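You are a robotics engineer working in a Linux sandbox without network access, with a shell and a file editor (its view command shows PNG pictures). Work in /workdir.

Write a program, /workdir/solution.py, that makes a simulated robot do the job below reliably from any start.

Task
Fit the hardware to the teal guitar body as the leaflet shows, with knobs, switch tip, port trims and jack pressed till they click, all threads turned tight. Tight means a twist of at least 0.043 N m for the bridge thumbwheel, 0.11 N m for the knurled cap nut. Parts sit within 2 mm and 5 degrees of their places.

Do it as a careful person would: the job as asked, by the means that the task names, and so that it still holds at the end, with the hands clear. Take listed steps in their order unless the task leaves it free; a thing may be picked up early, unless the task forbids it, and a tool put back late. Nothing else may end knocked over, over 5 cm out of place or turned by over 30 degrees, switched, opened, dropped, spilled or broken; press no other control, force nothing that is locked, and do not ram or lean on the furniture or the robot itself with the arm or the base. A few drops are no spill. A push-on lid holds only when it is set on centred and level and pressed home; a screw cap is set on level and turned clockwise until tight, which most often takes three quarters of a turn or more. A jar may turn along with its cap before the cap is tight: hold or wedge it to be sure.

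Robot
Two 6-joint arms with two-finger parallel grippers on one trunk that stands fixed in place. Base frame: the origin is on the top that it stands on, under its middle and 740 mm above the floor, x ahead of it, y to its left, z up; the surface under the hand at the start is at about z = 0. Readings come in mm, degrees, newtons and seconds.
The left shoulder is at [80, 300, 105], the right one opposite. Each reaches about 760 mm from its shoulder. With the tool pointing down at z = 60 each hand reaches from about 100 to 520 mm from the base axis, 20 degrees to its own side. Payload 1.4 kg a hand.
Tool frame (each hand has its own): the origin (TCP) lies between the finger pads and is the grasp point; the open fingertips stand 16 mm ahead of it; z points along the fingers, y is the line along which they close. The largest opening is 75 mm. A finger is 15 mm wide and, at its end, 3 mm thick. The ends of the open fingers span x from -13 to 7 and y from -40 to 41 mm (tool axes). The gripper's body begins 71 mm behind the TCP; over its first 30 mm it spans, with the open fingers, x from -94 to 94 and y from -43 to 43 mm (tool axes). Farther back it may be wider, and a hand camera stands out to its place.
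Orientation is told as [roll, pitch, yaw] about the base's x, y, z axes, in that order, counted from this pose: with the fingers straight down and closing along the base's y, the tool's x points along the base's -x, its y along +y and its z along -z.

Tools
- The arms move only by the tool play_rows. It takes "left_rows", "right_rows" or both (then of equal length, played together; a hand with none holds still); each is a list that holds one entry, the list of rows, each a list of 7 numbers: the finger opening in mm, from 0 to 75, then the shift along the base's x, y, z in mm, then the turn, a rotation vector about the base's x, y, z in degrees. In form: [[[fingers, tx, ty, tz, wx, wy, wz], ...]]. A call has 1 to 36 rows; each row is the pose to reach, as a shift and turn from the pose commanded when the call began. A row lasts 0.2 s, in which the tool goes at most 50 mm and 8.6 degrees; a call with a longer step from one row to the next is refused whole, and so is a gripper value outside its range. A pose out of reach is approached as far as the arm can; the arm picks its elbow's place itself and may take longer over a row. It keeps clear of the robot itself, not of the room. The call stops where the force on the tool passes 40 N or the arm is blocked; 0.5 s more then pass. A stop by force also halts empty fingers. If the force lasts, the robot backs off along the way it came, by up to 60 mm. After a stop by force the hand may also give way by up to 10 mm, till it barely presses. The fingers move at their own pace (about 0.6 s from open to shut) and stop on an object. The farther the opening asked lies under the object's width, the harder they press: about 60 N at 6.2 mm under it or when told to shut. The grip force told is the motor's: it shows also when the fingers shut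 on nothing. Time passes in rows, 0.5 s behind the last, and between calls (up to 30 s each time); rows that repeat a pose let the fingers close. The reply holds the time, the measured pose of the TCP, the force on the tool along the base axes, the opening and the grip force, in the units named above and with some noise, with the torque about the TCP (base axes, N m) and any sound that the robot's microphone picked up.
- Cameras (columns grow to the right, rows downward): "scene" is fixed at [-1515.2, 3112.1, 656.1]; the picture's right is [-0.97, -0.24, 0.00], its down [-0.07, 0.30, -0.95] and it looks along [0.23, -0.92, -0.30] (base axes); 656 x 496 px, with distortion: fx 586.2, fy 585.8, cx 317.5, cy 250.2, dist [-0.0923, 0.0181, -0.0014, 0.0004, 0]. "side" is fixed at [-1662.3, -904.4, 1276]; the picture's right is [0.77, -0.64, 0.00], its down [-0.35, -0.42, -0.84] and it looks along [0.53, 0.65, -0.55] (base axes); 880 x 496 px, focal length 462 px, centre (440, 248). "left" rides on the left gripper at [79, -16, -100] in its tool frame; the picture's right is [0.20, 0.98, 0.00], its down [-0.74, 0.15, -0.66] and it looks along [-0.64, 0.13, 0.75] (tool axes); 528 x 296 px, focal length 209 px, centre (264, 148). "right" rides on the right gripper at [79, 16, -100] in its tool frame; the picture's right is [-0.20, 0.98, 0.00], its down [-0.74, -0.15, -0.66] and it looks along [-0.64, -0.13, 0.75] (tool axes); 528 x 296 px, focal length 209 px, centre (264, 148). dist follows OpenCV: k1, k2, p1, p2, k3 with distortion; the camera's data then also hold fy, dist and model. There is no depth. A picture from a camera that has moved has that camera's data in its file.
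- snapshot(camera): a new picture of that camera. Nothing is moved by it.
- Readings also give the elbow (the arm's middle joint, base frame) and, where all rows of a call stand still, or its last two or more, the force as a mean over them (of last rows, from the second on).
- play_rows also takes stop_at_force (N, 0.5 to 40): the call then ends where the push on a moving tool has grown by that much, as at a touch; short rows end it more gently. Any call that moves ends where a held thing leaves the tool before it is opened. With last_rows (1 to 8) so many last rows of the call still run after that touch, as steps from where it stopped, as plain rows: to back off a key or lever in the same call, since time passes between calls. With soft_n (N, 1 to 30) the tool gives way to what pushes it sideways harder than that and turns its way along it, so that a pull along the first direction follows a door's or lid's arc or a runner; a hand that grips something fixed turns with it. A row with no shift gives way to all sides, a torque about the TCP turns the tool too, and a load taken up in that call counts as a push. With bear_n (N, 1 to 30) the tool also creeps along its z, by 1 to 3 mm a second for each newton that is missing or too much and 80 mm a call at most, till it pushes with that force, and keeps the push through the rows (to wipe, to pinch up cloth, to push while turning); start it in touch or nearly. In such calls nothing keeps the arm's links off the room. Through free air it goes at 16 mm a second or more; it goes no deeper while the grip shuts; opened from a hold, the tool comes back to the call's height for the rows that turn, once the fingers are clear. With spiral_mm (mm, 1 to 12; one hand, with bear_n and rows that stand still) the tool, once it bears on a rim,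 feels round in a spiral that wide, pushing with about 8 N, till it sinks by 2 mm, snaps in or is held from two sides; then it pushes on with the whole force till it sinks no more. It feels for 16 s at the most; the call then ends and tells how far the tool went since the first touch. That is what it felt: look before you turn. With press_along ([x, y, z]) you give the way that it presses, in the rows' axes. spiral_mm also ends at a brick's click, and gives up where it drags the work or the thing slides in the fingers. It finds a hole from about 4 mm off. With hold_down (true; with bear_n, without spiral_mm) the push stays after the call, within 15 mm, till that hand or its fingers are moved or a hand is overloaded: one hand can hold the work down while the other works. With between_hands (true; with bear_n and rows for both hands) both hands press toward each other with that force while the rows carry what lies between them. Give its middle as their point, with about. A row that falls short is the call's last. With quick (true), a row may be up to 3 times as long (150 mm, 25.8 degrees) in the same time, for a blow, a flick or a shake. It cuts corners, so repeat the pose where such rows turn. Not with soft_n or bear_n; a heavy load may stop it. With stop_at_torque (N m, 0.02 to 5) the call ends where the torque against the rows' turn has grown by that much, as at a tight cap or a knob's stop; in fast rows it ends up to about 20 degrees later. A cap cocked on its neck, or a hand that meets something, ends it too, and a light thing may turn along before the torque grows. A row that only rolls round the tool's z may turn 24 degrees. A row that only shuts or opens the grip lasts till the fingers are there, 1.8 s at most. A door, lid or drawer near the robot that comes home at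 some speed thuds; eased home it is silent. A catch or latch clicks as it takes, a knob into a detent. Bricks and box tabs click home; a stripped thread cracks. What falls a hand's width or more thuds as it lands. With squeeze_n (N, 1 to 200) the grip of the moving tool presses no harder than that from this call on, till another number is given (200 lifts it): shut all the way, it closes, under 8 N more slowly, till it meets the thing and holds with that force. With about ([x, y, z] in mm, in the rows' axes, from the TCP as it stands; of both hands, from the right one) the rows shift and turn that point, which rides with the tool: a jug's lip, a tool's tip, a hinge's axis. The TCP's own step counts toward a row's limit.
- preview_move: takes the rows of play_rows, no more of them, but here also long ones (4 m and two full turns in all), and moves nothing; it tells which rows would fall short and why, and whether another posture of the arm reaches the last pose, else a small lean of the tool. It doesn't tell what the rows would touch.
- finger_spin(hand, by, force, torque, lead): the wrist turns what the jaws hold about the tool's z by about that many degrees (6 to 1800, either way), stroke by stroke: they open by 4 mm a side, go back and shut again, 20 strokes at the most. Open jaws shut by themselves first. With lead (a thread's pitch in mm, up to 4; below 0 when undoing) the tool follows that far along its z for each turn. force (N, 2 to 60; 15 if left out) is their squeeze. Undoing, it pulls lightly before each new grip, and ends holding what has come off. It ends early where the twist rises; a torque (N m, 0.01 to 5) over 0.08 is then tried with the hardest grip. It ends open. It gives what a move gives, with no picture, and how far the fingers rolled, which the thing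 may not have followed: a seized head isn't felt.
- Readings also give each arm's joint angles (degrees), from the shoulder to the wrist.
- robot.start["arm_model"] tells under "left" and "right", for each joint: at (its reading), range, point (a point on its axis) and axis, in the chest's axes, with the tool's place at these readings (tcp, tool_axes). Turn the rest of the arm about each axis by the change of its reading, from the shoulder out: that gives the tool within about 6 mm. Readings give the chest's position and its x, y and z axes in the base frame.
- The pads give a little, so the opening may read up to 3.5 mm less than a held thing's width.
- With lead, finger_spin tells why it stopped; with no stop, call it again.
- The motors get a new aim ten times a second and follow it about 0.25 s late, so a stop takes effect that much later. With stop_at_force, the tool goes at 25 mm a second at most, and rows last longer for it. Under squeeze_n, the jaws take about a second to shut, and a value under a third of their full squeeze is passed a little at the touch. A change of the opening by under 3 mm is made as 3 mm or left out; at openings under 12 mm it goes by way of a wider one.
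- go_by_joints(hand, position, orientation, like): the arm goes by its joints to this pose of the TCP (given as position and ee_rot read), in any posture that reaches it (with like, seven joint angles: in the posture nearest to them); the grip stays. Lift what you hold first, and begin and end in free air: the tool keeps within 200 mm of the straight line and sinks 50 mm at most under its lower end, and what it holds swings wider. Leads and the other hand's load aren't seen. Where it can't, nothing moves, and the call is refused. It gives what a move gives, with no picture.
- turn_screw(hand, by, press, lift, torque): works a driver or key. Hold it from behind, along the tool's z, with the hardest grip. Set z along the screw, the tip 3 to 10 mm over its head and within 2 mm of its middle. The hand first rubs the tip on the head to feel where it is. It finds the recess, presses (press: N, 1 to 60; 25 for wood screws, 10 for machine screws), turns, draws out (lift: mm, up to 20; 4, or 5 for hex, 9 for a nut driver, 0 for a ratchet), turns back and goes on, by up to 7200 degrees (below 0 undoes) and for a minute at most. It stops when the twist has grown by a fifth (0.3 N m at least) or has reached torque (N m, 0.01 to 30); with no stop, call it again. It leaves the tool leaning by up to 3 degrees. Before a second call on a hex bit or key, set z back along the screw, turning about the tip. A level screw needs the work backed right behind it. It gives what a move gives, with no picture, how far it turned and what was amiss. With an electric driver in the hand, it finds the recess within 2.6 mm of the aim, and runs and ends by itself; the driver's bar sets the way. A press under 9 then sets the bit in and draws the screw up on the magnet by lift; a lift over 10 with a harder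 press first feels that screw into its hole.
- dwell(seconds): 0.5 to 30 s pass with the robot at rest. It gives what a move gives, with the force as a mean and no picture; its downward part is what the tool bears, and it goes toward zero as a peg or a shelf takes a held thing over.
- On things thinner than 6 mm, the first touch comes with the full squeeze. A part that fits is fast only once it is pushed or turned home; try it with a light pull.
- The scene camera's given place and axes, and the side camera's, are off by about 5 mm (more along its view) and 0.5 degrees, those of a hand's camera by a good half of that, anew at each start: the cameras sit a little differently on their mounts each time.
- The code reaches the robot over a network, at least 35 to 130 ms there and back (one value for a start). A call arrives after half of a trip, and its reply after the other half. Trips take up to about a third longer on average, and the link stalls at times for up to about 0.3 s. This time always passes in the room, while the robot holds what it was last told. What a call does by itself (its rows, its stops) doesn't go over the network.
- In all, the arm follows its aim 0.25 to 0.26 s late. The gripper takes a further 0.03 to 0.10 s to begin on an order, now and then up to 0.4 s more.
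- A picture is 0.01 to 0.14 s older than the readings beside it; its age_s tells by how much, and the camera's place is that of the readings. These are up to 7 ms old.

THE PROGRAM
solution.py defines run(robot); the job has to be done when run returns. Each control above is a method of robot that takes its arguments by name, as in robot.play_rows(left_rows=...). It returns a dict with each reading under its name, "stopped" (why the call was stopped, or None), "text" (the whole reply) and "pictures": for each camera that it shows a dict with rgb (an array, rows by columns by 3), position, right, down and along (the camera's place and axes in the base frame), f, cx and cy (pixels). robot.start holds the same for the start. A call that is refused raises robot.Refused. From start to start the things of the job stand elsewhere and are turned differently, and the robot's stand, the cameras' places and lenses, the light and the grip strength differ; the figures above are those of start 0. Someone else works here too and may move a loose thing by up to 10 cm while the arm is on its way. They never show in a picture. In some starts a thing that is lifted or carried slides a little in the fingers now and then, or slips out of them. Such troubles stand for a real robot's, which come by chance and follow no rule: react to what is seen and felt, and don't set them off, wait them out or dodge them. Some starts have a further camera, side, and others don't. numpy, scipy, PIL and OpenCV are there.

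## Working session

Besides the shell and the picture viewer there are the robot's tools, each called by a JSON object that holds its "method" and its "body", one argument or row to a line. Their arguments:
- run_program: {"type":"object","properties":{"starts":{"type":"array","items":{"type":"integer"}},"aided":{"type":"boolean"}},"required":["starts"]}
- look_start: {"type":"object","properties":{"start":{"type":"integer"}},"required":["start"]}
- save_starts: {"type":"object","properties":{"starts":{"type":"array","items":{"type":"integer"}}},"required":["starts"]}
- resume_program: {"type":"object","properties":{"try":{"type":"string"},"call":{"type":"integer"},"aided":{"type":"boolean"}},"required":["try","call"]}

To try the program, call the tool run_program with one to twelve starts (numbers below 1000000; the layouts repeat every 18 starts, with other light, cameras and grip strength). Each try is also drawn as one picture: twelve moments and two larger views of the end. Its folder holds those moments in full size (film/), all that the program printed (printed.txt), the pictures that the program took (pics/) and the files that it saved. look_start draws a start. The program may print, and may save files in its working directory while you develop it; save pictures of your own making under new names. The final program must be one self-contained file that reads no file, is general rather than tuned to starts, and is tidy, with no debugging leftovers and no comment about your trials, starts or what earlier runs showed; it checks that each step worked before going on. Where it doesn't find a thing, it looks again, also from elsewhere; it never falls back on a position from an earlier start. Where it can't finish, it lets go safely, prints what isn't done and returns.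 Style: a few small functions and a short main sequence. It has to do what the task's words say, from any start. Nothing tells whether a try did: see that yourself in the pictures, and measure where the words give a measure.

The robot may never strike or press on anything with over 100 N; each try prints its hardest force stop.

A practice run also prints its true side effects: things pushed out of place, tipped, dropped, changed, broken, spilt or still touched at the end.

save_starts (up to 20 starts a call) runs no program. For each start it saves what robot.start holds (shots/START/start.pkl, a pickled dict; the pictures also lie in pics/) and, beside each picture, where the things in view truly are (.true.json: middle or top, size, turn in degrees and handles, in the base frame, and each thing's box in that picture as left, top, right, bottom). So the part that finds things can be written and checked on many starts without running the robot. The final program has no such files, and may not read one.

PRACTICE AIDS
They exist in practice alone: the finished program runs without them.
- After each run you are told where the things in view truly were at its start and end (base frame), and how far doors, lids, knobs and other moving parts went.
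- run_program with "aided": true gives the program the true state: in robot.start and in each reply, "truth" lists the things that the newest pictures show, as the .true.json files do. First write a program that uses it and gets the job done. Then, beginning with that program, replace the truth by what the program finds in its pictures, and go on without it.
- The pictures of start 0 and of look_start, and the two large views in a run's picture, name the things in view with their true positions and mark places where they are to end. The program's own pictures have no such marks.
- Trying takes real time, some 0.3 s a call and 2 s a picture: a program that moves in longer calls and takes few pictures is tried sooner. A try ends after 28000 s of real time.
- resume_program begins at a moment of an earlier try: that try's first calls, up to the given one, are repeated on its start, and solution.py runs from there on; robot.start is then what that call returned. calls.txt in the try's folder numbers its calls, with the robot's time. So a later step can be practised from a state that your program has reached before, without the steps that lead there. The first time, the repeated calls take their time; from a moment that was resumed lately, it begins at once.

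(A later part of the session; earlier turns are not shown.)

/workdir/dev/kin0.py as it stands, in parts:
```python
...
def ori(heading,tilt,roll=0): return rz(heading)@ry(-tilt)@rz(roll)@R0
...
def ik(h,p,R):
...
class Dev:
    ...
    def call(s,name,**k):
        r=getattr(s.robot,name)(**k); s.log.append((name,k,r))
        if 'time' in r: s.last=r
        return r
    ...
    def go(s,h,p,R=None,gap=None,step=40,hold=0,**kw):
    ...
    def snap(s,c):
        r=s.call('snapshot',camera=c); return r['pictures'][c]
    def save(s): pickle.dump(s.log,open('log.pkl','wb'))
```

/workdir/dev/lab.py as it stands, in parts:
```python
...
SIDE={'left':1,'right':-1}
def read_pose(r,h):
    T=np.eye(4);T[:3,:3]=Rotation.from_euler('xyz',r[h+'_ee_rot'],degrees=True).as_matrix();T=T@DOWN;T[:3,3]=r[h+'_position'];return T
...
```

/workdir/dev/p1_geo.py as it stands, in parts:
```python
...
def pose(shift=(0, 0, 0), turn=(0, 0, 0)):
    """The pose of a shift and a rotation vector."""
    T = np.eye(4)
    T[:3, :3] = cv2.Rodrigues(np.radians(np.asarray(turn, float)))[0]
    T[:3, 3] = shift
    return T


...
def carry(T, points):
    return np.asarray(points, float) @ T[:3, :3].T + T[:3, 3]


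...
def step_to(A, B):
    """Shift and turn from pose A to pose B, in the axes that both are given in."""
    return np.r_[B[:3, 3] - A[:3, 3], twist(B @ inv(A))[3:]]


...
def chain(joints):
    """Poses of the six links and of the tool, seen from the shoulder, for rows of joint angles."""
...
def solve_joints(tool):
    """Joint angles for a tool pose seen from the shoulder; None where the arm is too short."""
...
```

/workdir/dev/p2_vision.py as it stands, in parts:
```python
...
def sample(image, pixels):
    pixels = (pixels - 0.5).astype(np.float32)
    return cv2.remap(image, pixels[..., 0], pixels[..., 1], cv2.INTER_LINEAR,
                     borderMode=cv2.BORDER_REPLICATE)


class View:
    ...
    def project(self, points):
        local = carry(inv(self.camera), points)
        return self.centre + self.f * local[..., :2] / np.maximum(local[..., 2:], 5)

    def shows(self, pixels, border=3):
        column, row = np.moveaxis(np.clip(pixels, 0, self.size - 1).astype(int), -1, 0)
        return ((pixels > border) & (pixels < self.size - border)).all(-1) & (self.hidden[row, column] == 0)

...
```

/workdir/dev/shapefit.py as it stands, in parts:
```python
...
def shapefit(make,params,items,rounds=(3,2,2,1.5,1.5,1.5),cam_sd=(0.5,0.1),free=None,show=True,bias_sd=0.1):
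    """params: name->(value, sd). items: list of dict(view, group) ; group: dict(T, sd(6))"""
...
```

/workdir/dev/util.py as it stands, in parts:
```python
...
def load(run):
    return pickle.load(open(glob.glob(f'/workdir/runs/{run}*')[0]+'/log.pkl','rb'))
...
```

View /workdir/tmp/a.png

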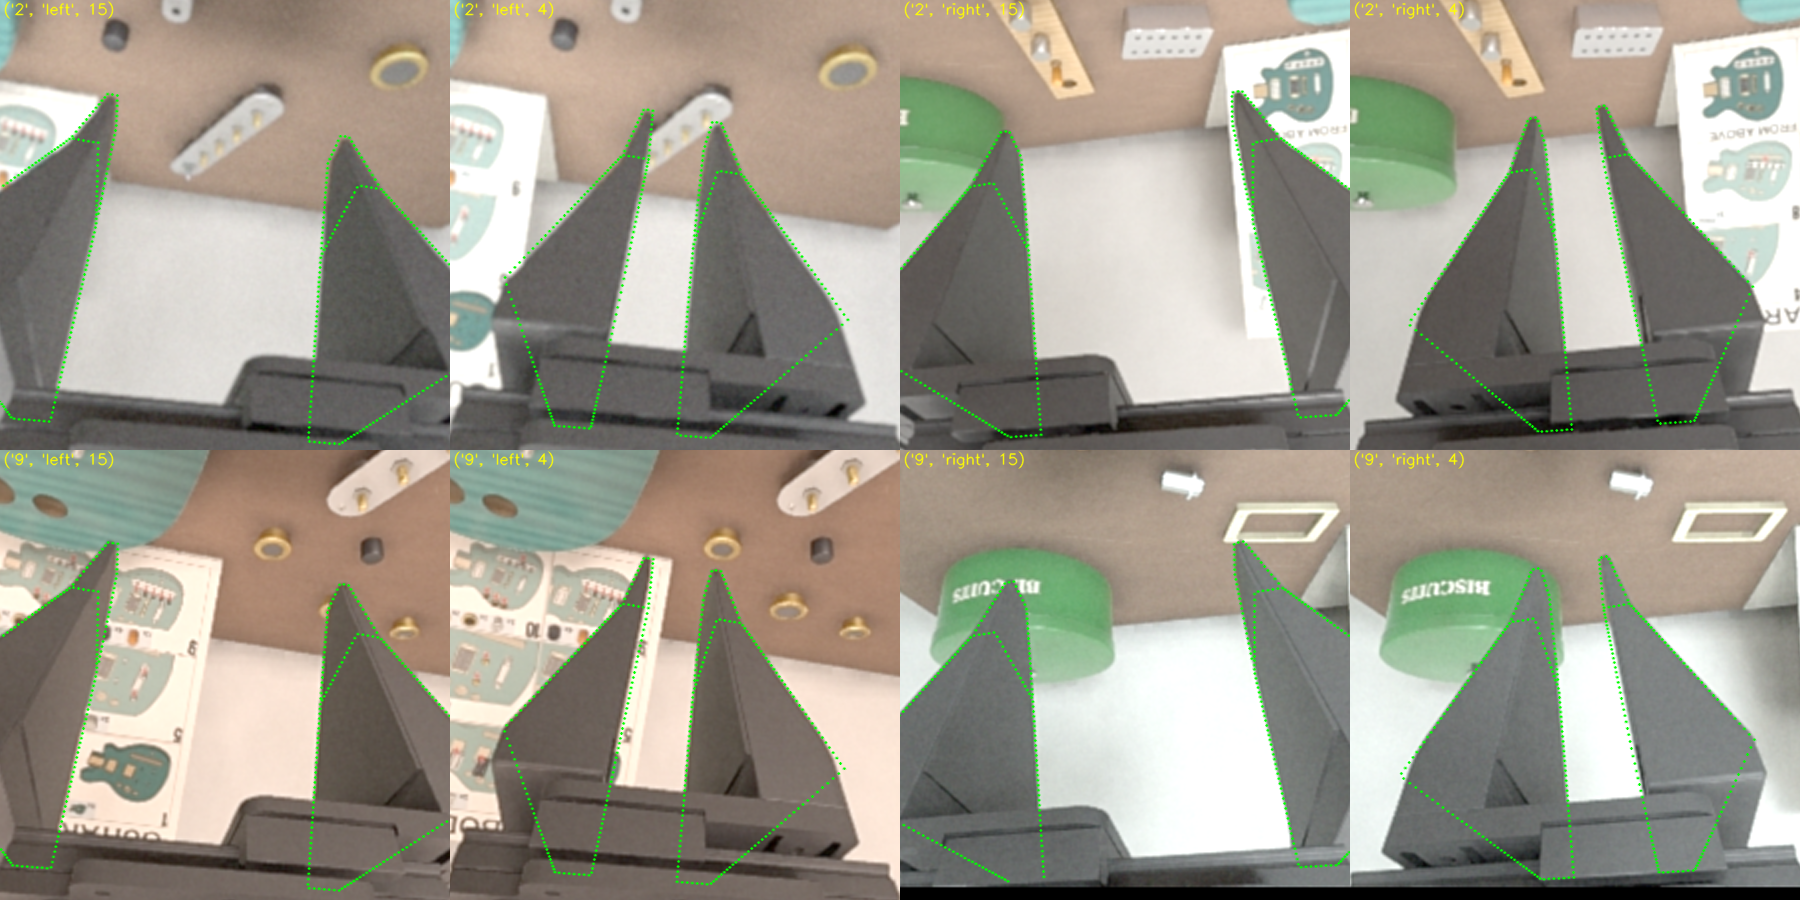

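```bash
cd /workdir
cat > dev/e4.py <<'E'
def fk(h,q):
    T=pose((60,300*SIDE[h],105))@chain(q)[-1][0]; return T
def run(robot):
    D=Dev(robot)
    def both(dq,hold=1,tag=''):
        rows={}
        for h in SIDE:
            A=np.eye(4);A[:3,3],A[:3,:3]=D.cmd[h]; q=ik(h,*D.cmd[h])+dq; B=fk(h,q); D.cmd[h]=[B[:3,3],B[:3,:3]]
            rows[h+'_rows']=[[[0.]+step_to(A,B).tolist()]*(1+hold)]
        D.call('play_rows',**rows); D.log[-1][1]['tag']=tag; D.log[-1][1]['cmd']={h:ik(h,*D.cmd[h]) for h in SIDE}
    for p,t in(((380,330,110),0),((560,330,110),35)):
        for h in SIDE: D.go(h,[p[0],p[1]*SIDE[h],p[2]],ori(0,t),gap=0,hold=2)
        for d,n in((.1,9),(-.1,9),(.3,3),(-.3,3),(1,2),(-1,2)):
            for k in range(n): both(np.full(6,d),tag='step')
        both(np.full(6,2.),0,'creep')
        for k in range(3): both(np.zeros(6),0,'creep')
    h='left'; D.verbose=True
    def rel(dz,n=1,hold=0,**kw):
        r=D.call('play_rows',left_rows=[[[0,0,0,dz*min(k,n)/n,0,0,0] for k in range(1,n+1+hold)]],**kw)
        print(dz,kw,r['time'],r['left_position'],r['left_ee_rot'],r['left_ft_force'],r['stopped'],[l for l in r['text'].split('\n') if not l.startswith(('time','left','right','chest'))])
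    D.go(h,[310,310,100],ori(0,0),hold=1);D.go(h,[310,310,45],hold=2)
    rel(-40,20,stop_at_force=3); rel(0,1,2)
    for k in range(5): rel(-2,1,2)
    rel(10,2,2); rel(10,2,2); rel(-5,1,2)
    rel(0,1,8,bear_n=10); rel(0,1,2); rel(0,1,8,bear_n=25); rel(0,1,2); rel(20,2,2)
    rel(-30,30,stop_at_force=8); rel(20,2,2)
    D.snap('left');D.save()
E
(sed -n '1,200p' dev/p1_geo.py; cat dev/kin0.py dev/e4.py) > solution.py
```

```text
(no output)
```

{"method": "run_program", "body": {
  "starts": [2,20]
}}

```text
start 2: the program ran to its end; ended at 103 s after 88 calls; force stops 0; side effects: none; picture: runs/007_start2/film.png
truly, at the start (base frame, mm): open black pickup middle [283.0, -317.0, 12.0], turned 170.0 degrees; covered silver pickup middle [503.0, -266.0, 12.0], turned 168.0 degrees; pickup ring middle [152.0, -230.0, 4.0], turned 96.0 degrees; pickup ring middle [330.0, -474.0, 4.0], turned -129.0 degrees; gold bridge middle [124.0, 168.0, 6.0], turned -122.0 degrees; silver tailpiece middle [383.0, 272.0, 6.0], turned 90.0 degrees; control panel middle [565.0, 328.0, 18.0], turned -21.0 degrees; black knob middle [445.0, 533.0, 9.0], turned 73.0 degrees; black knob middle [459.0, 231.0, 9.0], turned -156.0 degrees; black knob middle [387.0, 498.0, 9.0], turned 96.0 degrees; bridge thumbwheel middle [359.0, -374.0, 23.0], turned -86.0 degrees; knurled cap nut middle [439.0, -368.0, 27.0], turned -86.0 degrees; bridge thumbwheel middle [399.0, -371.0, 23.0], turned -86.0 degrees; knurled cap nut middle [479.0, -365.0, 27.0], turned -86.0 degrees; amber switch tip middle [519.0, -362.0, 29.0], turned -86.0 degrees; jack socket middle [246.0, -416.0, 10.0], turned 71.0 degrees
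truly, at the end (base frame, mm): open black pickup middle [283.0, -317.0, 12.0], turned 170.0 degrees; covered silver pickup middle [503.0, -266.0, 12.0], turned 168.0 degrees; pickup ring middle [152.0, -230.0, 4.0], turned 96.0 degrees; pickup ring middle [330.0, -474.0, 4.0], turned -129.0 degrees; gold bridge middle [124.0, 168.0, 6.0], turned -122.0 degrees; silver tailpiece middle [383.0, 272.0, 6.0], turned 90.0 degrees; control panel middle [565.0, 328.0, 18.0], turned -21.0 degrees; black knob middle [445.0, 533.0, 9.0], turned 73.0 degrees; black knob middle [459.0, 231.0, 9.0], turned -156.0 degrees; black knob middle [387.0, 498.0, 9.0], turned 96.0 degrees; amber switch tip middle [519.0, -362.0, 29.0], turned -86.0 degrees; jack socket middle [246.0, -416.0, 10.0], turned 71.0 degrees; small port trim middle [313.0, 407.0, 8.0], turned 51.0 degrees; large port trim middle [432.0, 438.0, 8.0], turned 2.0 degrees; small port trim middle [216.0, 387.0, 8.0], turned -50.0 degrees; peg board middle [459.0, -367.0, 13.0], turned -86.0 degrees
69 left [310. 310. 100.] err [-1.1  2.9  2.3] [ 0.1 -0.1  0.2] F [1.5, 0.3, 0.3] gap 0.0  
70 left [310. 310.  45.] err [-1.4  2.   4.3] [ 0.1 -0.3  0. ] F [0.0, 0.0, 0.4] gap 0.0  
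-40 {'stop_at_force': 3} 77.8 [309.1, 310.2, 15.8] [0.1, -0.2, -0.1] [-0.6, -0.5, 0.9] stopped in row 17 (left hand): the force on the tool changed by as much as was asked; the commanded pose now lies on the row's line, as far along as the tool got ["stopped in row 17 (left hand): the force on the tool changed by as much as was asked; the commanded pose now lies on the row's line, as far along as the tool got"]
0 {} 79.0 [309.1, 310.2, 15.8] [0.1, -0.2, -0.1] [0.6, -0.2, 0.6] None []
-2 {} 80.2 [309.2, 310.1, 15.4] [0.1, -0.2, -0.1] [2.1, 0.3, 6.3] None []
-2 {} 81.4 [309.2, 310.5, 15.1] [0.1, -0.1, 0.1] [-0.9, -0.5, 12.5] None []
-2 {} 82.6 [309.0, 310.1, 14.7] [0.1, 0.0, 0.0] [3.5, 0.7, 18.5] None []
-2 {} 83.8 [307.7, 310.3, 13.4] [0.1, 0.2, 0.0] [2.4, 0.7, 24.2] None []
-2 {} 85.0 [306.9, 310.7, 12.8] [0.0, 0.5, 0.1] [1.4, 0.2, 25.4] None []
10 {} 86.4 [309.7, 310.4, 15.7] [0.1, 0.0, 0.0] [-0.8, 0.0, 2.0] None []
10 {} 87.8 [310.6, 309.8, 24.0] [0.1, -0.1, 0.0] [0.9, 0.2, -1.2] None []
-5 {} 89.0 [310.3, 310.0, 20.8] [0.1, -0.1, 0.0] [0.2, -0.1, 2.1] None []
0 {'bear_n': 10} 91.4 [309.9, 310.0, 14.9] [0.1, 0.0, 0.0] [-1.0, 0.5, 10.3] None []
0 {} 92.6 [309.9, 310.0, 14.9] [0.1, 0.0, 0.0] [-0.7, -0.4, 11.1] None []
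0 {'bear_n': 25} 95.0 [307.9, 310.1, 12.9] [0.1, 0.4, 0.0] [0.1, -0.3, 26.5] None []
0 {} 96.3 [307.9, 310.1, 12.9] [0.1, 0.4, 0.0] [0.8, -0.2, 25.6] None []
20 {} 97.7 [309.5, 310.0, 24.7] [0.1, -0.1, 0.0] [-0.7, 0.8, -1.2] None []
-30 {'stop_at_force': 8} 101.0 [310.2, 311.2, 15.8] [0.1, -0.1, 0.1] [0.9, -0.2, 2.3] stopped in row 14 (left hand): the force on the tool changed by as much as was asked; the commanded pose now lies on the row's line, as far along as the tool got ["stopped in row 14 (left hand): the force on the tool changed by as much as was asked; the commanded pose now lies on the row's line, as far along as the tool got"]
20 {} 102.4 [310.1, 311.0, 33.6] [0.1, -0.1, 0.1] [0.4, -0.7, -1.0] None []

start 20: the program ran to its end; ended at 98 s after 88 calls; force stops 0; side effects: none; picture: runs/007_start20/film.png
truly, at the start (base frame, mm): open black pickup middle [283.0, -317.0, 12.0], turned 170.0 degrees; covered silver pickup middle [503.0, -266.0, 12.0], turned 168.0 degrees; pickup ring middle [152.0, -230.0, 4.0], turned 96.0 degrees; pickup ring middle [330.0, -474.0, 4.0], turned -129.0 degrees; gold bridge middle [124.0, 168.0, 6.0], turned -122.0 degrees; silver tailpiece middle [383.0, 272.0, 6.0], turned 90.0 degrees; control panel middle [565.0, 328.0, 18.0], turned -21.0 degrees; black knob middle [445.0, 533.0, 9.0], turned 73.0 degrees; black knob middle [459.0, 231.0, 9.0], turned -156.0 degrees; black knob middle [204.0, 254.0, 9.0], turned 145.0 degrees; black knob middle [387.0, 498.0, 9.0], turned 96.0 degrees; bridge thumbwheel middle [359.0, -374.0, 23.0], turned -86.0 degrees; knurled cap nut middle [439.0, -368.0, 27.0], turned -86.0 degrees; bridge thumbwheel middle [399.0, -371.0, 23.0], turned -86.0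 degrees; knurled cap nut middle [479.0, -365.0, 27.0], turned -86.0 degrees; amber switch tip middle [519.0, -362.0, 29.0], turned -86.0 degrees
truly, at the end (base frame, mm): open black pickup middle [283.0, -317.0, 12.0], turned 170.0 degrees; covered silver pickup middle [503.0, -266.0, 12.0], turned 168.0 degrees; pickup ring middle [152.0, -230.0, 4.0], turned 96.0 degrees; pickup ring middle [330.0, -474.0, 4.0], turned -129.0 degrees; gold bridge middle [124.0, 168.0, 6.0], turned -122.0 degrees; silver tailpiece middle [383.0, 272.0, 6.0], turned 90.0 degrees; control panel middle [565.0, 328.0, 18.0], turned -21.0 degrees; black knob middle [445.0, 533.0, 9.0], turned 73.0 degrees; black knob middle [459.0, 231.0, 9.0], turned -156.0 degrees; black knob middle [204.0, 254.0, 9.0], turned 145.0 degrees; black knob middle [387.0, 498.0, 9.0], turned 96.0 degrees; bridge thumbwheel middle [359.0, -374.0, 23.0], turned -86.0 degrees; knurled cap nut middle [439.0, -368.0, 27.0], turned -86.0 degrees; bridge thumbwheel middle [399.0, -371.0, 23.0], turned -86.0 degrees; knurled cap nut middle [479.0, -365.0, 27.0], turned -86.0 degrees; amber switch tip middle [519.0, -362.0, 29.0], turned -86.0 degrees
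ead pan, tilt: [-1.5, 58.6]']
-40 {'stop_at_force': 3} 74.1 [309.4, 310.2, 16.0] [0.0, 0.0, 0.0] [1.0, -0.4, 1.7] stopped in row 17 (left hand): the force on the tool changed by as much as was asked; the commanded pose now lies on the row's line, as far along as the tool got ['head pan, tilt: [-1.5, 58.6]', "stopped in row 17 (left hand): the force on the tool changed by as much as was asked; the commanded pose now lies on the row's line, as far along as the tool got"]
0 {} 75.2 [309.7, 310.1, 16.0] [0.0, 0.0, 0.0] [-1.3, -0.2, -0.4] None ['head pan, tilt: [-1.5, 58.6]']
-2 {} 76.4 [309.8, 309.8, 15.6] [0.0, 0.0, -0.1] [2.0, 1.0, 6.3] None ['head pan, tilt: [-1.5, 58.6]']
-2 {} 77.5 [309.4, 309.6, 15.1] [0.0, 0.1, -0.1] [0.5, -0.3, 11.3] None ['head pan, tilt: [-1.5, 58.6]']
-2 {} 78.7 [309.3, 309.6, 14.8] [0.0, 0.1, -0.1] [1.9, 0.2, 15.5] None ['head pan, tilt: [-1.5, 58.6]']
-2 {} 79.9 [308.8, 309.6, 14.0] [0.0, 0.2, -0.1] [2.1, 1.0, 21.3] None ['head pan, tilt: [-1.5, 58.6]']
-2 {} 81.0 [307.2, 309.3, 13.1] [0.0, 0.5, -0.1] [2.6, -0.2, 23.3] None ['head pan, tilt: [-1.5, 58.6]']
10 {} 82.4 [309.6, 309.8, 15.9] [0.0, 0.0, 0.0] [-1.1, 0.3, 0.7] None ['head pan, tilt: [-1.5, 58.6]']
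10 {} 83.7 [309.9, 309.9, 25.4] [0.0, 0.0, -0.1] [0.4, 0.4, -0.8] None ['head pan, tilt: [-1.5, 58.6]']
-5 {} 84.9 [309.8, 309.7, 21.8] [0.0, -0.1, -0.1] [-0.4, 0.6, 1.5] None ['head pan, tilt: [-1.5, 58.6]']
0 {'bear_n': 10} 87.2 [309.4, 309.8, 15.1] [0.0, 0.0, -0.1] [3.6, 0.4, 12.0] None ['head pan, tilt: [-1.5, 58.6]']
0 {} 88.4 [309.4, 309.8, 15.1] [0.0, 0.0, -0.1] [2.6, -0.6, 12.1] None ['head pan, tilt: [-1.5, 58.6]']
0 {'bear_n': 25} 90.7 [306.9, 310.0, 12.9] [0.0, 0.3, 0.0] [2.8, -0.6, 26.5] None ['head pan, tilt: [-1.5, 58.6]']
0 {} 91.9 [306.9, 310.0, 12.9] [0.0, 0.3, 0.0] [2.0, 0.0, 25.6] None ['head pan, tilt: [-1.5, 58.6]']
20 {} 93.3 [309.3, 310.3, 24.1] [0.0, 0.0, 0.0] [0.6, -0.4, -0.5] None ['head pan, tilt: [-1.5, 58.6]']
-30 {'stop_at_force': 8} 96.5 [309.1, 309.9, 16.0] [0.0, 0.0, -0.1] [1.6, 0.5, 1.8] stopped in row 13 (left hand): the force on the tool changed by as much as was asked; the commanded pose now lies on the row's line, as far along as the tool got ['head pan, tilt: [-1.5, 58.6]', "stopped in row 13 (left hand): the force on the tool changed by as much as was asked; the commanded pose now lies on the row's line, as far along as the tool got"]
20 {} 97.9 [309.6, 309.8, 34.5] [0.0, 0.0, -0.1] [0.5, -0.1, -1.0] None ['head pan, tilt: [-1.5, 58.6]']
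```

```bash
cd /workdir/dev && python - <<'E'
from lab import *
import matplotlib; matplotlib.use('Agg')
E
python - <<'E'
import sys; sys.path.insert(0,'/workdir/dev')
from lab import *
im=np.full((4*2*130,6*300,3),255,np.uint8)
for a,(run,h) in enumerate([(r,h) for r in('007_start2/','007_start20') for h in SIDE]):
    L=pickle.load(open(f'/workdir/runs/{run}/log.pkl','rb')); sh=pose((60,300*SIDE[h],105))
    R=[(k['cmd'][h],solve_joints(inv(sh)@read_pose(r,h)),k['tag']) for n,k,r in L if 'cmd' in k]
    for b in range(2):
        S=R[b*32:b*32+32]; lag=np.array([c-q for c,q,t in S])
        for j in range(6):
            y0=(a*2+b)*130+65;x0=j*300
            cv2.line(im,(x0,y0),(x0+290,y0),(200,200,200),1);cv2.line(im,(x0,y0-40),(x0+290,y0-40),(230,230,230),1);cv2.line(im,(x0,y0+40),(x0+290,y0+40),(230,230,230),1)
            for x in(8.5,17.5,20.5,23.5,25.5,27.5): cv2.line(im,(int(x0+x*9),y0-60),(int(x0+x*9),y0+60),(200,200,255),1)
            cv2.polylines(im,[np.c_[x0+np.arange(32)*9,y0-lag[:,j]*80].astype(np.int32)],False,(0,0,0),1,cv2.LINE_AA)
cv2.imwrite('/workdir/tmp/a.png',im)
print(L[0][2]['text'][:1500]); print(L[0][2]['pictures'].keys())
E
```

```text
time: 0.0
left_position: [398.7, 297.8, 125.3]
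left_ee_rot: [-0.1, -0.2, 0.1]
left_ft_force: [-0.6, 0.1, 0.1]
left_moment: [0.03, 0.0, 0.0]
left_finger_gap: 75.0
left_grasp_force: 0.1
left_joint angles: [0.3, 24.7, 0.0, 74.3, 80.8, 89.9, 0.3]
left_elbow: [191.0, 299.1, 344.9]
right_position: [397.3, -298.0, 130.1]
right_ee_rot: [0.1, 0.5, -0.2]
right_ft_force: [1.2, -0.3, 0.6]
right_moment: [0.01, 0.0, -0.01]
right_finger_gap: 75.0
right_grasp_force: 0.1
right_joint angles: [0.2, 25.2, 0.0, 72.6, 82.6, 89.9, 0.4]
right_elbow: [193.0, -299.0, 344.0]
chest position: [-0.0, -0.1, 104.9]
chest axes: [[1.0, 0.0, 0.0], [0.0, 1.0, 0.0], [0.0, 0.0, 1.0]]
head pan, tilt: [-1.5, 58.6]
dict_keys(['scene', 'right', 'left', 'side'])Traceback (most recent call last):
  File "<stdin>", line 2, in <module>
ModuleNotFoundError: No module named 'matplotlib'
```

View /workdir/tmp/a.png

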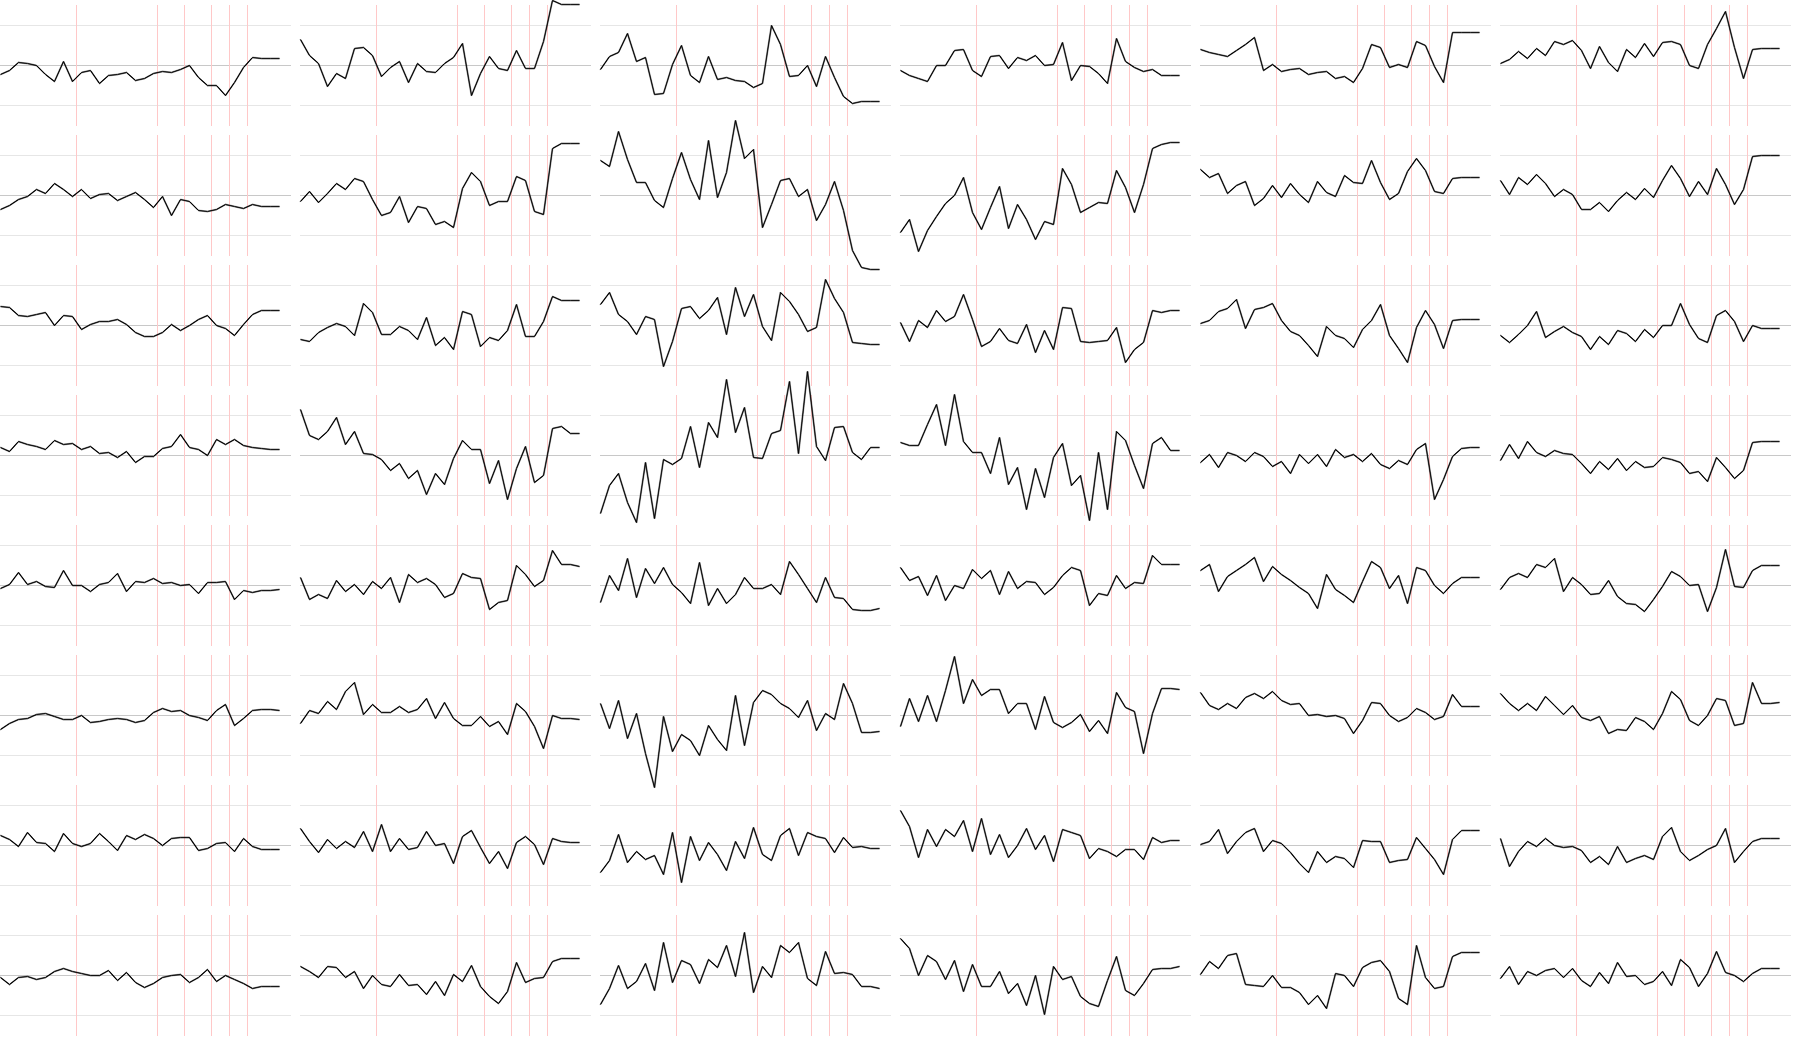

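```bash
cd /workdir/dev && python - <<'E'
import sys; sys.path.insert(0,'/workdir/dev')
from lab import *
for run,h in(('007_start2/','left'),('007_start20','right')):
    L=pickle.load(open(f'/workdir/runs/{run}/log.pkl','rb')); sh=pose((60,300*SIDE[h],105))
    R=[(sh@chain(k['cmd'][h])[-1][0],read_pose(r,h),r[h+'_ft_force'],r[h+'_joint angles'],r['time']) for n,k,r in L if 'cmd' in k][:32]
    for a,b in zip(R,R[1:]): print(step_to(a[0],b[0])[:3],step_to(a[1],b[1])[:3],'err',step_to(b[0],b[1]),np.delete(np.subtract(b[3],a[3]),2),round(b[4]-a[4],1))
    break
E
```

```text
[-0.91  0.7  -0.8 ] [-0.4  0.6 -1.2] err [-0.08  0.    1.1  -0.15 -0.11  0.  ] [0.  0.3 0.  0.2 0.2 0. ] 1.0
[-0.91  0.69 -0.79] [-0.8  0.3 -1.1] err [ 0.03 -0.39  0.79 -0.13 -0.02 -0.2 ] [-0.1  0.2  0.   0.1  0.1  0. ] 1.0
[-0.92  0.69 -0.79] [-0.1  0.8 -1.4] err [ 0.85 -0.28  0.18 -0.11  0.07 -0.1 ] [-0.1  0.3 -0.1  0.2  0.1  0.2] 1.0
[-0.92  0.69 -0.78] [-1.6  0.7 -1.4] err [ 0.17 -0.27 -0.44 -0.19  0.06 -0.19] [-0.2 -0.1  0.5 -0.2  0.   0. ] 1.0
[-0.92  0.68 -0.77] [-0.7  1.  -0.9] err [ 0.4   0.04 -0.57 -0.27  0.06  0.01] [-0.1  0.2  0.1  0.2  0.   0.2] 1.0
[-0.93  0.68 -0.77] [-2.2  0.9 -0.6] err [-0.87  0.26 -0.4  -0.35 -0.05 -0.08] [-0.2 -0.2  0.5 -0.1  0.1 -0.1] 1.1
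[-0.93  0.68 -0.76] [-0.8  0.5 -0.6] err [-0.74  0.08 -0.24  0.07 -0.05 -0.3 ] [0.1 0.  0.1 0.  0.5 0.1] 1.0
[-0.93  0.67 -0.75] [-0.6  1.9  0.2] err [-0.41  1.31  0.71 -0.02 -0.05 -0.1 ] [-0.3  0.2 -0.3  0.4  0.   0.1] 1.0
[ 0.93 -0.67  0.75] [ 1.7 -1.1  0.3] err [ 0.36  0.88  0.26  0.06  0.05 -0.1 ] [ 0.2  0.1 -0.3 -0.1 -0.1  0. ] 1.0
[ 0.93 -0.68  0.76] [ 0.4 -1.1 -0.2] err [-0.17  0.46 -0.7   0.05  0.06  0.1 ] [ 0.1 -0.2  0.3 -0.3 -0.1  0.1] 1.0
[ 0.93 -0.68  0.77] [0.5 0.4 0.8] err [-0.6   1.54 -0.67  0.03  0.06  0.  ] [ 0.  -0.1  0.  -0.1  0.  -0.3] 1.0
[ 0.92 -0.68  0.77] [ 1.7 -1.1  0.7] err [ 0.17  1.13 -0.74  0.11  0.17  0.1 ] [ 0.2  0.1 -0.4  0.  -0.1  0.1] 1.0
[ 0.92 -0.69  0.78] [ 0.3 -1.   0.9] err [-0.45  0.82 -0.62  0.09  0.07  0.2 ] [ 0.  -0.2  0.1 -0.2 -0.1  0. ] 1.0
[ 0.92 -0.69  0.79] [ 0.9 -0.6  0.4] err [-0.47  0.91 -1.01  0.07  0.18 -0.1 ] [ 0.2 -0.1  0.  -0.1 -0.1 -0.4] 1.0
[ 0.91 -0.69  0.79] [0.9 0.  0.5] err [-0.48  1.6  -1.3   0.15  0.19  0.1 ] [ 0.  -0.1 -0.2  0.  -0.1  0. ] 1.0
[ 0.91 -0.7   0.8 ] [ 0.4 -0.8  1.5] err [-0.99  1.5  -0.6   0.12  0.19 -0.1 ] [ 0.1 -0.2 -0.1  0.   0.  -0.3] 1.0
[ 0.91 -0.7   0.8 ] [ 0.6 -1.   0.9] err [-1.3  1.2 -0.5  0.2  0.2 -0. ] [ 0.2 -0.1  0.  -0.1 -0.1  0.1] 1.0
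[-2.73  2.09 -2.39] [-1.3  1.7 -1.5] err [ 0.13  0.81  0.39  0.07 -0.32 -0.2 ] [-0.3  0.1  0.3 -0.1  0.1  0.1] 1.0
[-2.76  2.06 -2.34] [-1.6  1.4 -2.8] err [ 1.3   0.14 -0.07 -0.27  0.06 -0.19] [-0.3  0.8 -0.3  0.8  0.1  0.3] 1.0
[-2.79  2.03 -2.28] [-3.   1.9 -1.9] err [ 1.09  0.01  0.31 -0.21 -0.16 -0.19] [-0.3  0.1  0.4  0.1  0.3  0.3] 1.1
[ 2.79 -2.03  2.28] [ 1. -2.  2.] err [-0.7   0.04  0.03  0.03  0.06  0.  ] [ 0.4 -0.5  0.1 -0.3 -0.1  0. ] 1.1
[ 2.76 -2.06  2.34] [ 2.4 -1.4  1.7] err [-1.07  0.71 -0.61 -0.03  0.28  0.2 ] [ 0.2 -0.2 -0.3 -0.2 -0.3 -0.2] 1.0
[ 2.73 -2.09  2.39] [ 2.7 -1.2  2.8] err [-1.1  1.6 -0.2 -0.   0.3 -0. ] [ 0.2 -0.2 -0.5 -0.1 -0.3 -0.7] 1.0
[-9.23  6.86 -7.76] [-8.   6.2 -7.9] err [ 0.13  0.94 -0.34 -0.29 -0.27 -0.18] [-1.1  0.7  1.3  0.4  0.7  0.8] 1.0
[-9.53  6.53 -7.14] [-9.3  7.5 -6.8] err [ 0.35  1.91  0.   -0.3  -0.11 -0.25] [-1.1  1.3  0.6  1.3  1.1  0.9] 1.0
[ 9.53 -6.53  7.14] [ 8.2 -7.1  6.4] err [-0.97  1.34 -0.74 -0.01  0.24  0.  ] [ 1.2 -1.1 -0.6 -0.9 -0.7 -0.6] 1.0
[ 9.23 -6.86  7.76] [ 8.1 -7.7  8.7] err [-2.1  0.5  0.2  0.2  0.2  0.2] [ 1.2 -1.2 -0.9 -1.  -0.9 -0.7] 1.0
[-18.75  13.39 -14.9 ] [-18.7  11.1 -12.6] err [-2.05 -1.79  2.5  -0.39 -0.31 -0.24] [-1.9  1.4  2.2  2.   1.4  1.7] 0.8
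[-0.  0.  0.] [-0.2  0.1 -0.1] err [-2.25 -1.69  2.4  -0.4  -0.21 -0.24] [0. 0. 0. 0. 0. 0.] 0.8
[0. 0. 0.] [0. 0. 0.] err [-2.25 -1.69  2.4  -0.4  -0.21 -0.24] [0. 0. 0. 0. 0. 0.] 0.8
[-0.  0.  0.] [0. 0. 0.] err [-2.25 -1.69  2.4  -0.4  -0.21 -0.24] [0. 0. 0. 0. 0. 0.] 0.8
```

```bash
cd /workdir && cat > dev/e5.py <<'E'
def run(robot):
    D=Dev(robot)
    for h in SIDE: D.go(h,[350,300*SIDE[h],120],ori(0,0),gap=0,hold=2)
    def rel(d,n=1,hold=1,tag='',**kw):
        rows=[[[0,*(np.array(d,float)*min(k,n)/n).tolist(),0,0,0] for k in range(1,n+1+hold)]]
        D.call('play_rows',left_rows=rows,right_rows=rows,**kw); D.log[-1][1].update(tag=tag,d=d)
    for s in(0.01,0.1,0.3,1):
        for k in range(16): rel([0,s*(1 if k//4%2 else -1),0],tag=f'y{s}')
    for tag,n,hold,kw in(('z1',1,1,{}),('z10',10,1,{}),('z1h0',1,0,{}),('z5stop',5,0,dict(stop_at_force=6))):
        for k in range(12): rel([0,0,10*(1 if k//3%2 else -1)],n,hold,tag=tag,**kw)
    for k in range(6):
        D.call('play_rows',left_rows=[[[20*(k%2==0),0,0,0,0,0,0]]*3]); D.log[-1][1].update(tag='grip',d=[0,0,0])
    D.save()
E
(cat dev/kin0.py dev/e5.py) > solution.py
```

```text
(no output)
```

{"method": "run_program", "body": {
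  "starts": [2]
}}

```text
start 2: the program ran to its end; ended at 150 s after 120 calls; force stops 0; side effects: none; picture: runs/008_start2/film.png
truly, at the start (base frame, mm): open black pickup middle [283.0, -317.0, 12.0], turned 170.0 degrees; covered silver pickup middle [503.0, -266.0, 12.0], turned 168.0 degrees; pickup ring middle [152.0, -230.0, 4.0], turned 96.0 degrees; pickup ring middle [330.0, -474.0, 4.0], turned -129.0 degrees; gold bridge middle [124.0, 168.0, 6.0], turned -122.0 degrees; silver tailpiece middle [383.0, 272.0, 6.0], turned 90.0 degrees; control panel middle [565.0, 328.0, 18.0], turned -21.0 degrees; black knob middle [445.0, 533.0, 9.0], turned 73.0 degrees; black knob middle [459.0, 231.0, 9.0], turned -156.0 degrees; black knob middle [387.0, 498.0, 9.0], turned 96.0 degrees; bridge thumbwheel middle [359.0, -374.0, 23.0], turned -86.0 degrees; knurled cap nut middle [439.0, -368.0, 27.0], turned -86.0 degrees; bridge thumbwheel middle [399.0, -371.0, 23.0], turned -86.0 degrees; knurled cap nut middle [479.0, -365.0, 27.0], turned -86.0 degrees; amber switch tip middle [519.0, -362.0, 29.0], turned -86.0 degrees; jack socket middle [246.0, -416.0, 10.0], turned 71.0 degrees
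truly, at the end (base frame, mm): open black pickup middle [283.0, -317.0, 12.0], turned 170.0 degrees; covered silver pickup middle [503.0, -266.0, 12.0], turned 168.0 degrees; pickup ring middle [152.0, -230.0, 4.0], turned 96.0 degrees; pickup ring middle [330.0, -474.0, 4.0], turned -129.0 degrees; gold bridge middle [124.0, 168.0, 6.0], turned -122.0 degrees; silver tailpiece middle [383.0, 272.0, 6.0], turned 90.0 degrees; control panel middle [565.0, 328.0, 18.0], turned -21.0 degrees; black knob middle [445.0, 533.0, 9.0], turned 73.0 degrees; black knob middle [459.0, 231.0, 9.0], turned -156.0 degrees; black knob middle [387.0, 498.0, 9.0], turned 96.0 degrees; bridge thumbwheel middle [359.0, -374.0, 23.0], turned -86.0 degrees; knurled cap nut middle [439.0, -368.0, 27.0], turned -86.0 degrees; bridge thumbwheel middle [399.0, -371.0, 23.0], turned -86.0 degrees; knurled cap nut middle [479.0, -365.0, 27.0], turned -86.0 degrees; jack socket middle [246.0, -416.0, 10.0], turned 71.0 degrees; small port trim middle [313.0, 407.0, 8.0], turned 51.0 degrees
```

```bash
cd /workdir/dev && python - <<'E'
import sys; sys.path.insert(0,'/workdir/dev')
from lab import *
L=load('008')
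from collections import defaultdict
E=defaultdict(list)
for a,b in zip(L,L[1:]):
    if 'tag' in b[1]:
        for h in SIDE: E[b[1]['tag'],h].append(step_to(read_pose(a[2],h),read_pose(b[2],h))-np.r_[b[1]['d'],0,0,0])
for k,v in E.items():
    v=np.array(v); print(k,'rms',np.sqrt((v**2).mean(0)),'cum sd',np.cumsum(v,0).std(0)[:3])
for k in('y0.1','y0.3','z10'): print(k,np.array(E[k,'left'])[:,:3].T)
E
```

```text
('y0.01', 'left') rms [0.03 0.02 0.   0.   0.   0.03] cum sd [0.05 0.02 0.  ]
('y0.01', 'right') rms [0.04 0.01 0.   0.   0.   0.  ] cum sd [0.07 0.01 0.  ]
('y0.1', 'left') rms [0.34 0.27 0.32 0.   0.05 0.06] cum sd [0.32 0.32 0.52]
('y0.1', 'right') rms [0.47 0.3  0.5  0.   0.08 0.07] cum sd [0.48 0.17 0.4 ]
('y0.3', 'left') rms [0.34 0.45 0.29 0.   0.05 0.05] cum sd [0.33 0.4  0.21]
('y0.3', 'right') rms [0.49 0.42 0.37 0.   0.07 0.07] cum sd [0.43 0.5  0.27]
('y1', 'left') rms [0.36 0.47 0.33 0.   0.09 0.09] cum sd [0.63 0.49 0.31]
('y1', 'right') rms [0.3  0.45 0.35 0.   0.07 0.1 ] cum sd [0.23 0.41 0.37]
('z1', 'left') rms [0.53 0.51 1.13 0.   0.07 0.05] cum sd [0.54 0.5  1.32]
('z1', 'right') rms [0.57 0.73 1.12 0.   0.06 0.06] cum sd [0.83 0.79 1.02]
('z10', 'left') rms [0.88 0.86 1.6  0.   0.12 0.1 ] cum sd [0.67 0.47 1.05]
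('z10', 'right') rms [0.81 0.49 0.87 0.   0.1  0.1 ] cum sd [0.48 0.34 0.78]
('z1h0', 'left') rms [0.56 0.29 1.2  0.   0.06 0.06] cum sd [0.46 0.26 1.13]
('z1h0', 'right') rms [0.61 0.49 1.31 0.   0.06 0.07] cum sd [0.98 0.53 1.27]
('z5stop', 'left') rms [0.95 0.49 0.98 0.   0.11 0.07] cum sd [0.75 0.31 0.88]
('z5stop', 'right') rms [0.81 0.7  1.14 0.   0.06 0.13] cum sd [0.55 0.44 1.04]
('grip', 'left') rms [0.39 0.3  0.3  0.04 0.13 0.  ] cum sd [0.32 0.13 0.27]
('grip', 'right') rms [0.04 0.   0.06 0.   0.   0.  ] cum sd [0.04 0.   0.07]
y0.1 [[ 0.   0.   0.8 -0.1  0.   0.  -0.3  0.   0.   0.5 -0.3 -0.4  0.   0.   0.8  0. ]
 [ 0.1  0.1  0.3  0.1 -0.1 -0.1 -0.3  0.4  0.1  0.3 -0.2 -0.3 -0.6 -0.1  0.4 -0.1]
 [ 0.   0.  -0.6  0.   0.  -0.1  0.  -0.9  0.   0.2 -0.1 -0.2  0.5  0.   0.3  0. ]]
y0.3 [[ 0.2 -0.3  0.5  0.2  0.   0.  -0.1 -0.6  0.   0.9 -0.3  0.   0.   0.4  0.   0. ]
 [ 1.  -0.3  0.2 -0.5 -0.3 -0.3 -0.3  0.8  0.3 -0.  -0.5  0.3 -0.3  0.4 -0.4 -0.3]
 [ 0.2 -1.   0.2  0.2  0.   0.   0.   0.   0.  -0.3  0.3 -0.1  0.   0.1  0.1  0. ]]
z10 [[-0.6  0.3 -0.7  0.2  1.  -0.4 -2.   1.6 -0.1  0.5  0.3  0.4]
 [ 1.2  0.2  0.3 -0.3  1.  -1.4  0.   1.  -1.1  0.5  0.7 -1.1]
 [ 2.9 -0.9  0.8 -2.7  1.  -0.5  2.2  0.7 -0.8 -1.9  1.3 -1. ]]
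```

```bash
cd /workdir
df -h /workdir | tail -1; ls runs/007_start20/pics runs/006_start2/pics | head -12; cd dev; python - <<'E'
import sys; sys.path.insert(0,'/workdir/dev')
from lab import *
L=load('006_start2'); import glob
f=sorted(glob.glob('/workdir/runs/006_start2/pics/*left.png'))[:3]; print(f)
for x in f: print(np.abs(cv2.imread(x)[...,::-1].astype(int)-L[4][2]['pictures']['left']['rgb']).max())
# outline of body
items=pickle.load(open('../tmp/items.pkl','rb'))
X=np.stack(np.broadcast_arrays(np.arange(220,-220,-1.)[:,None],np.arange(220,-220,-1.)[None],np.array(-4.)),-1);ims=[]
for it in items:
    v=it['view'];px=v.project(X);o=sample(v.rgb,px);o[~v.shows(px)|(o.max(-1)<60)|(carry(inv(v.camera),X)[...,2]<20)]=np.nan;ims.append(o)
import warnings; warnings.simplefilter('ignore')
ims=np.array(ims);o=np.nan_to_num(np.nanmedian(ims,0)); t=np.log(ims[...,0]+6)-np.log(ims[...,1]+6); fr=(t<-0.15).sum(0)/np.maximum(np.isfinite(t).sum(0),1)
m=cv2.morphologyEx((fr>0.8).astype(np.uint8),cv2.MORPH_OPEN,np.ones((3,3),np.uint8));n,lab,st,_=cv2.connectedComponentsWithStats(m);m=(lab==1+st[1:,4].argmax()).astype(np.uint8)
c=max(cv2.findContours(m,cv2.RETR_EXTERNAL,cv2.CHAIN_APPROX_NONE)[0],key=len);h=cv2.approxPolyDP(cv2.convexHull(c),3,True);print((220-h[:,0,::-1]).tolist())
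o=o.astype(np.uint8);cv2.polylines(o,[h],True,(255,0,0));
a=cv2.imread('/workdir/runs/007_start20/film.png')[600:,50:590]; out=np.zeros((440,440+540,3),np.uint8);out[:,:440]=o[...,::-1];out[:400,440:]=a[:400]
cv2.imwrite('../tmp/a.png',cv2.resize(out,None,fx=1.6,fy=1.6))
E
```

```text
/dev/vda        252G  2.4G   79G   3% /
runs/006_start2/pics:
000_left.json
000_left.png
000_right.json
000_right.png
000_scene.json
000_scene.png
000_side.json
000_side.png
005_left.json
005_left.png
007_left.json
['/workdir/runs/006_start2/pics/000_left.png', '/workdir/runs/006_start2/pics/005_left.png', '/workdir/runs/006_start2/pics/007_left.png']
227
0
215
[[129, -182], [110, -195], [-31, -183], [-98, -137], [-151, 6], [-160, 47], [-160, 74], [-153, 103], [-138, 130], [-116, 151], [-92, 163], [-56, 171], [38, 172], [114, 154], [140, 138], [157, 119], [172, 85], [173, 45], [135, -167]]
```

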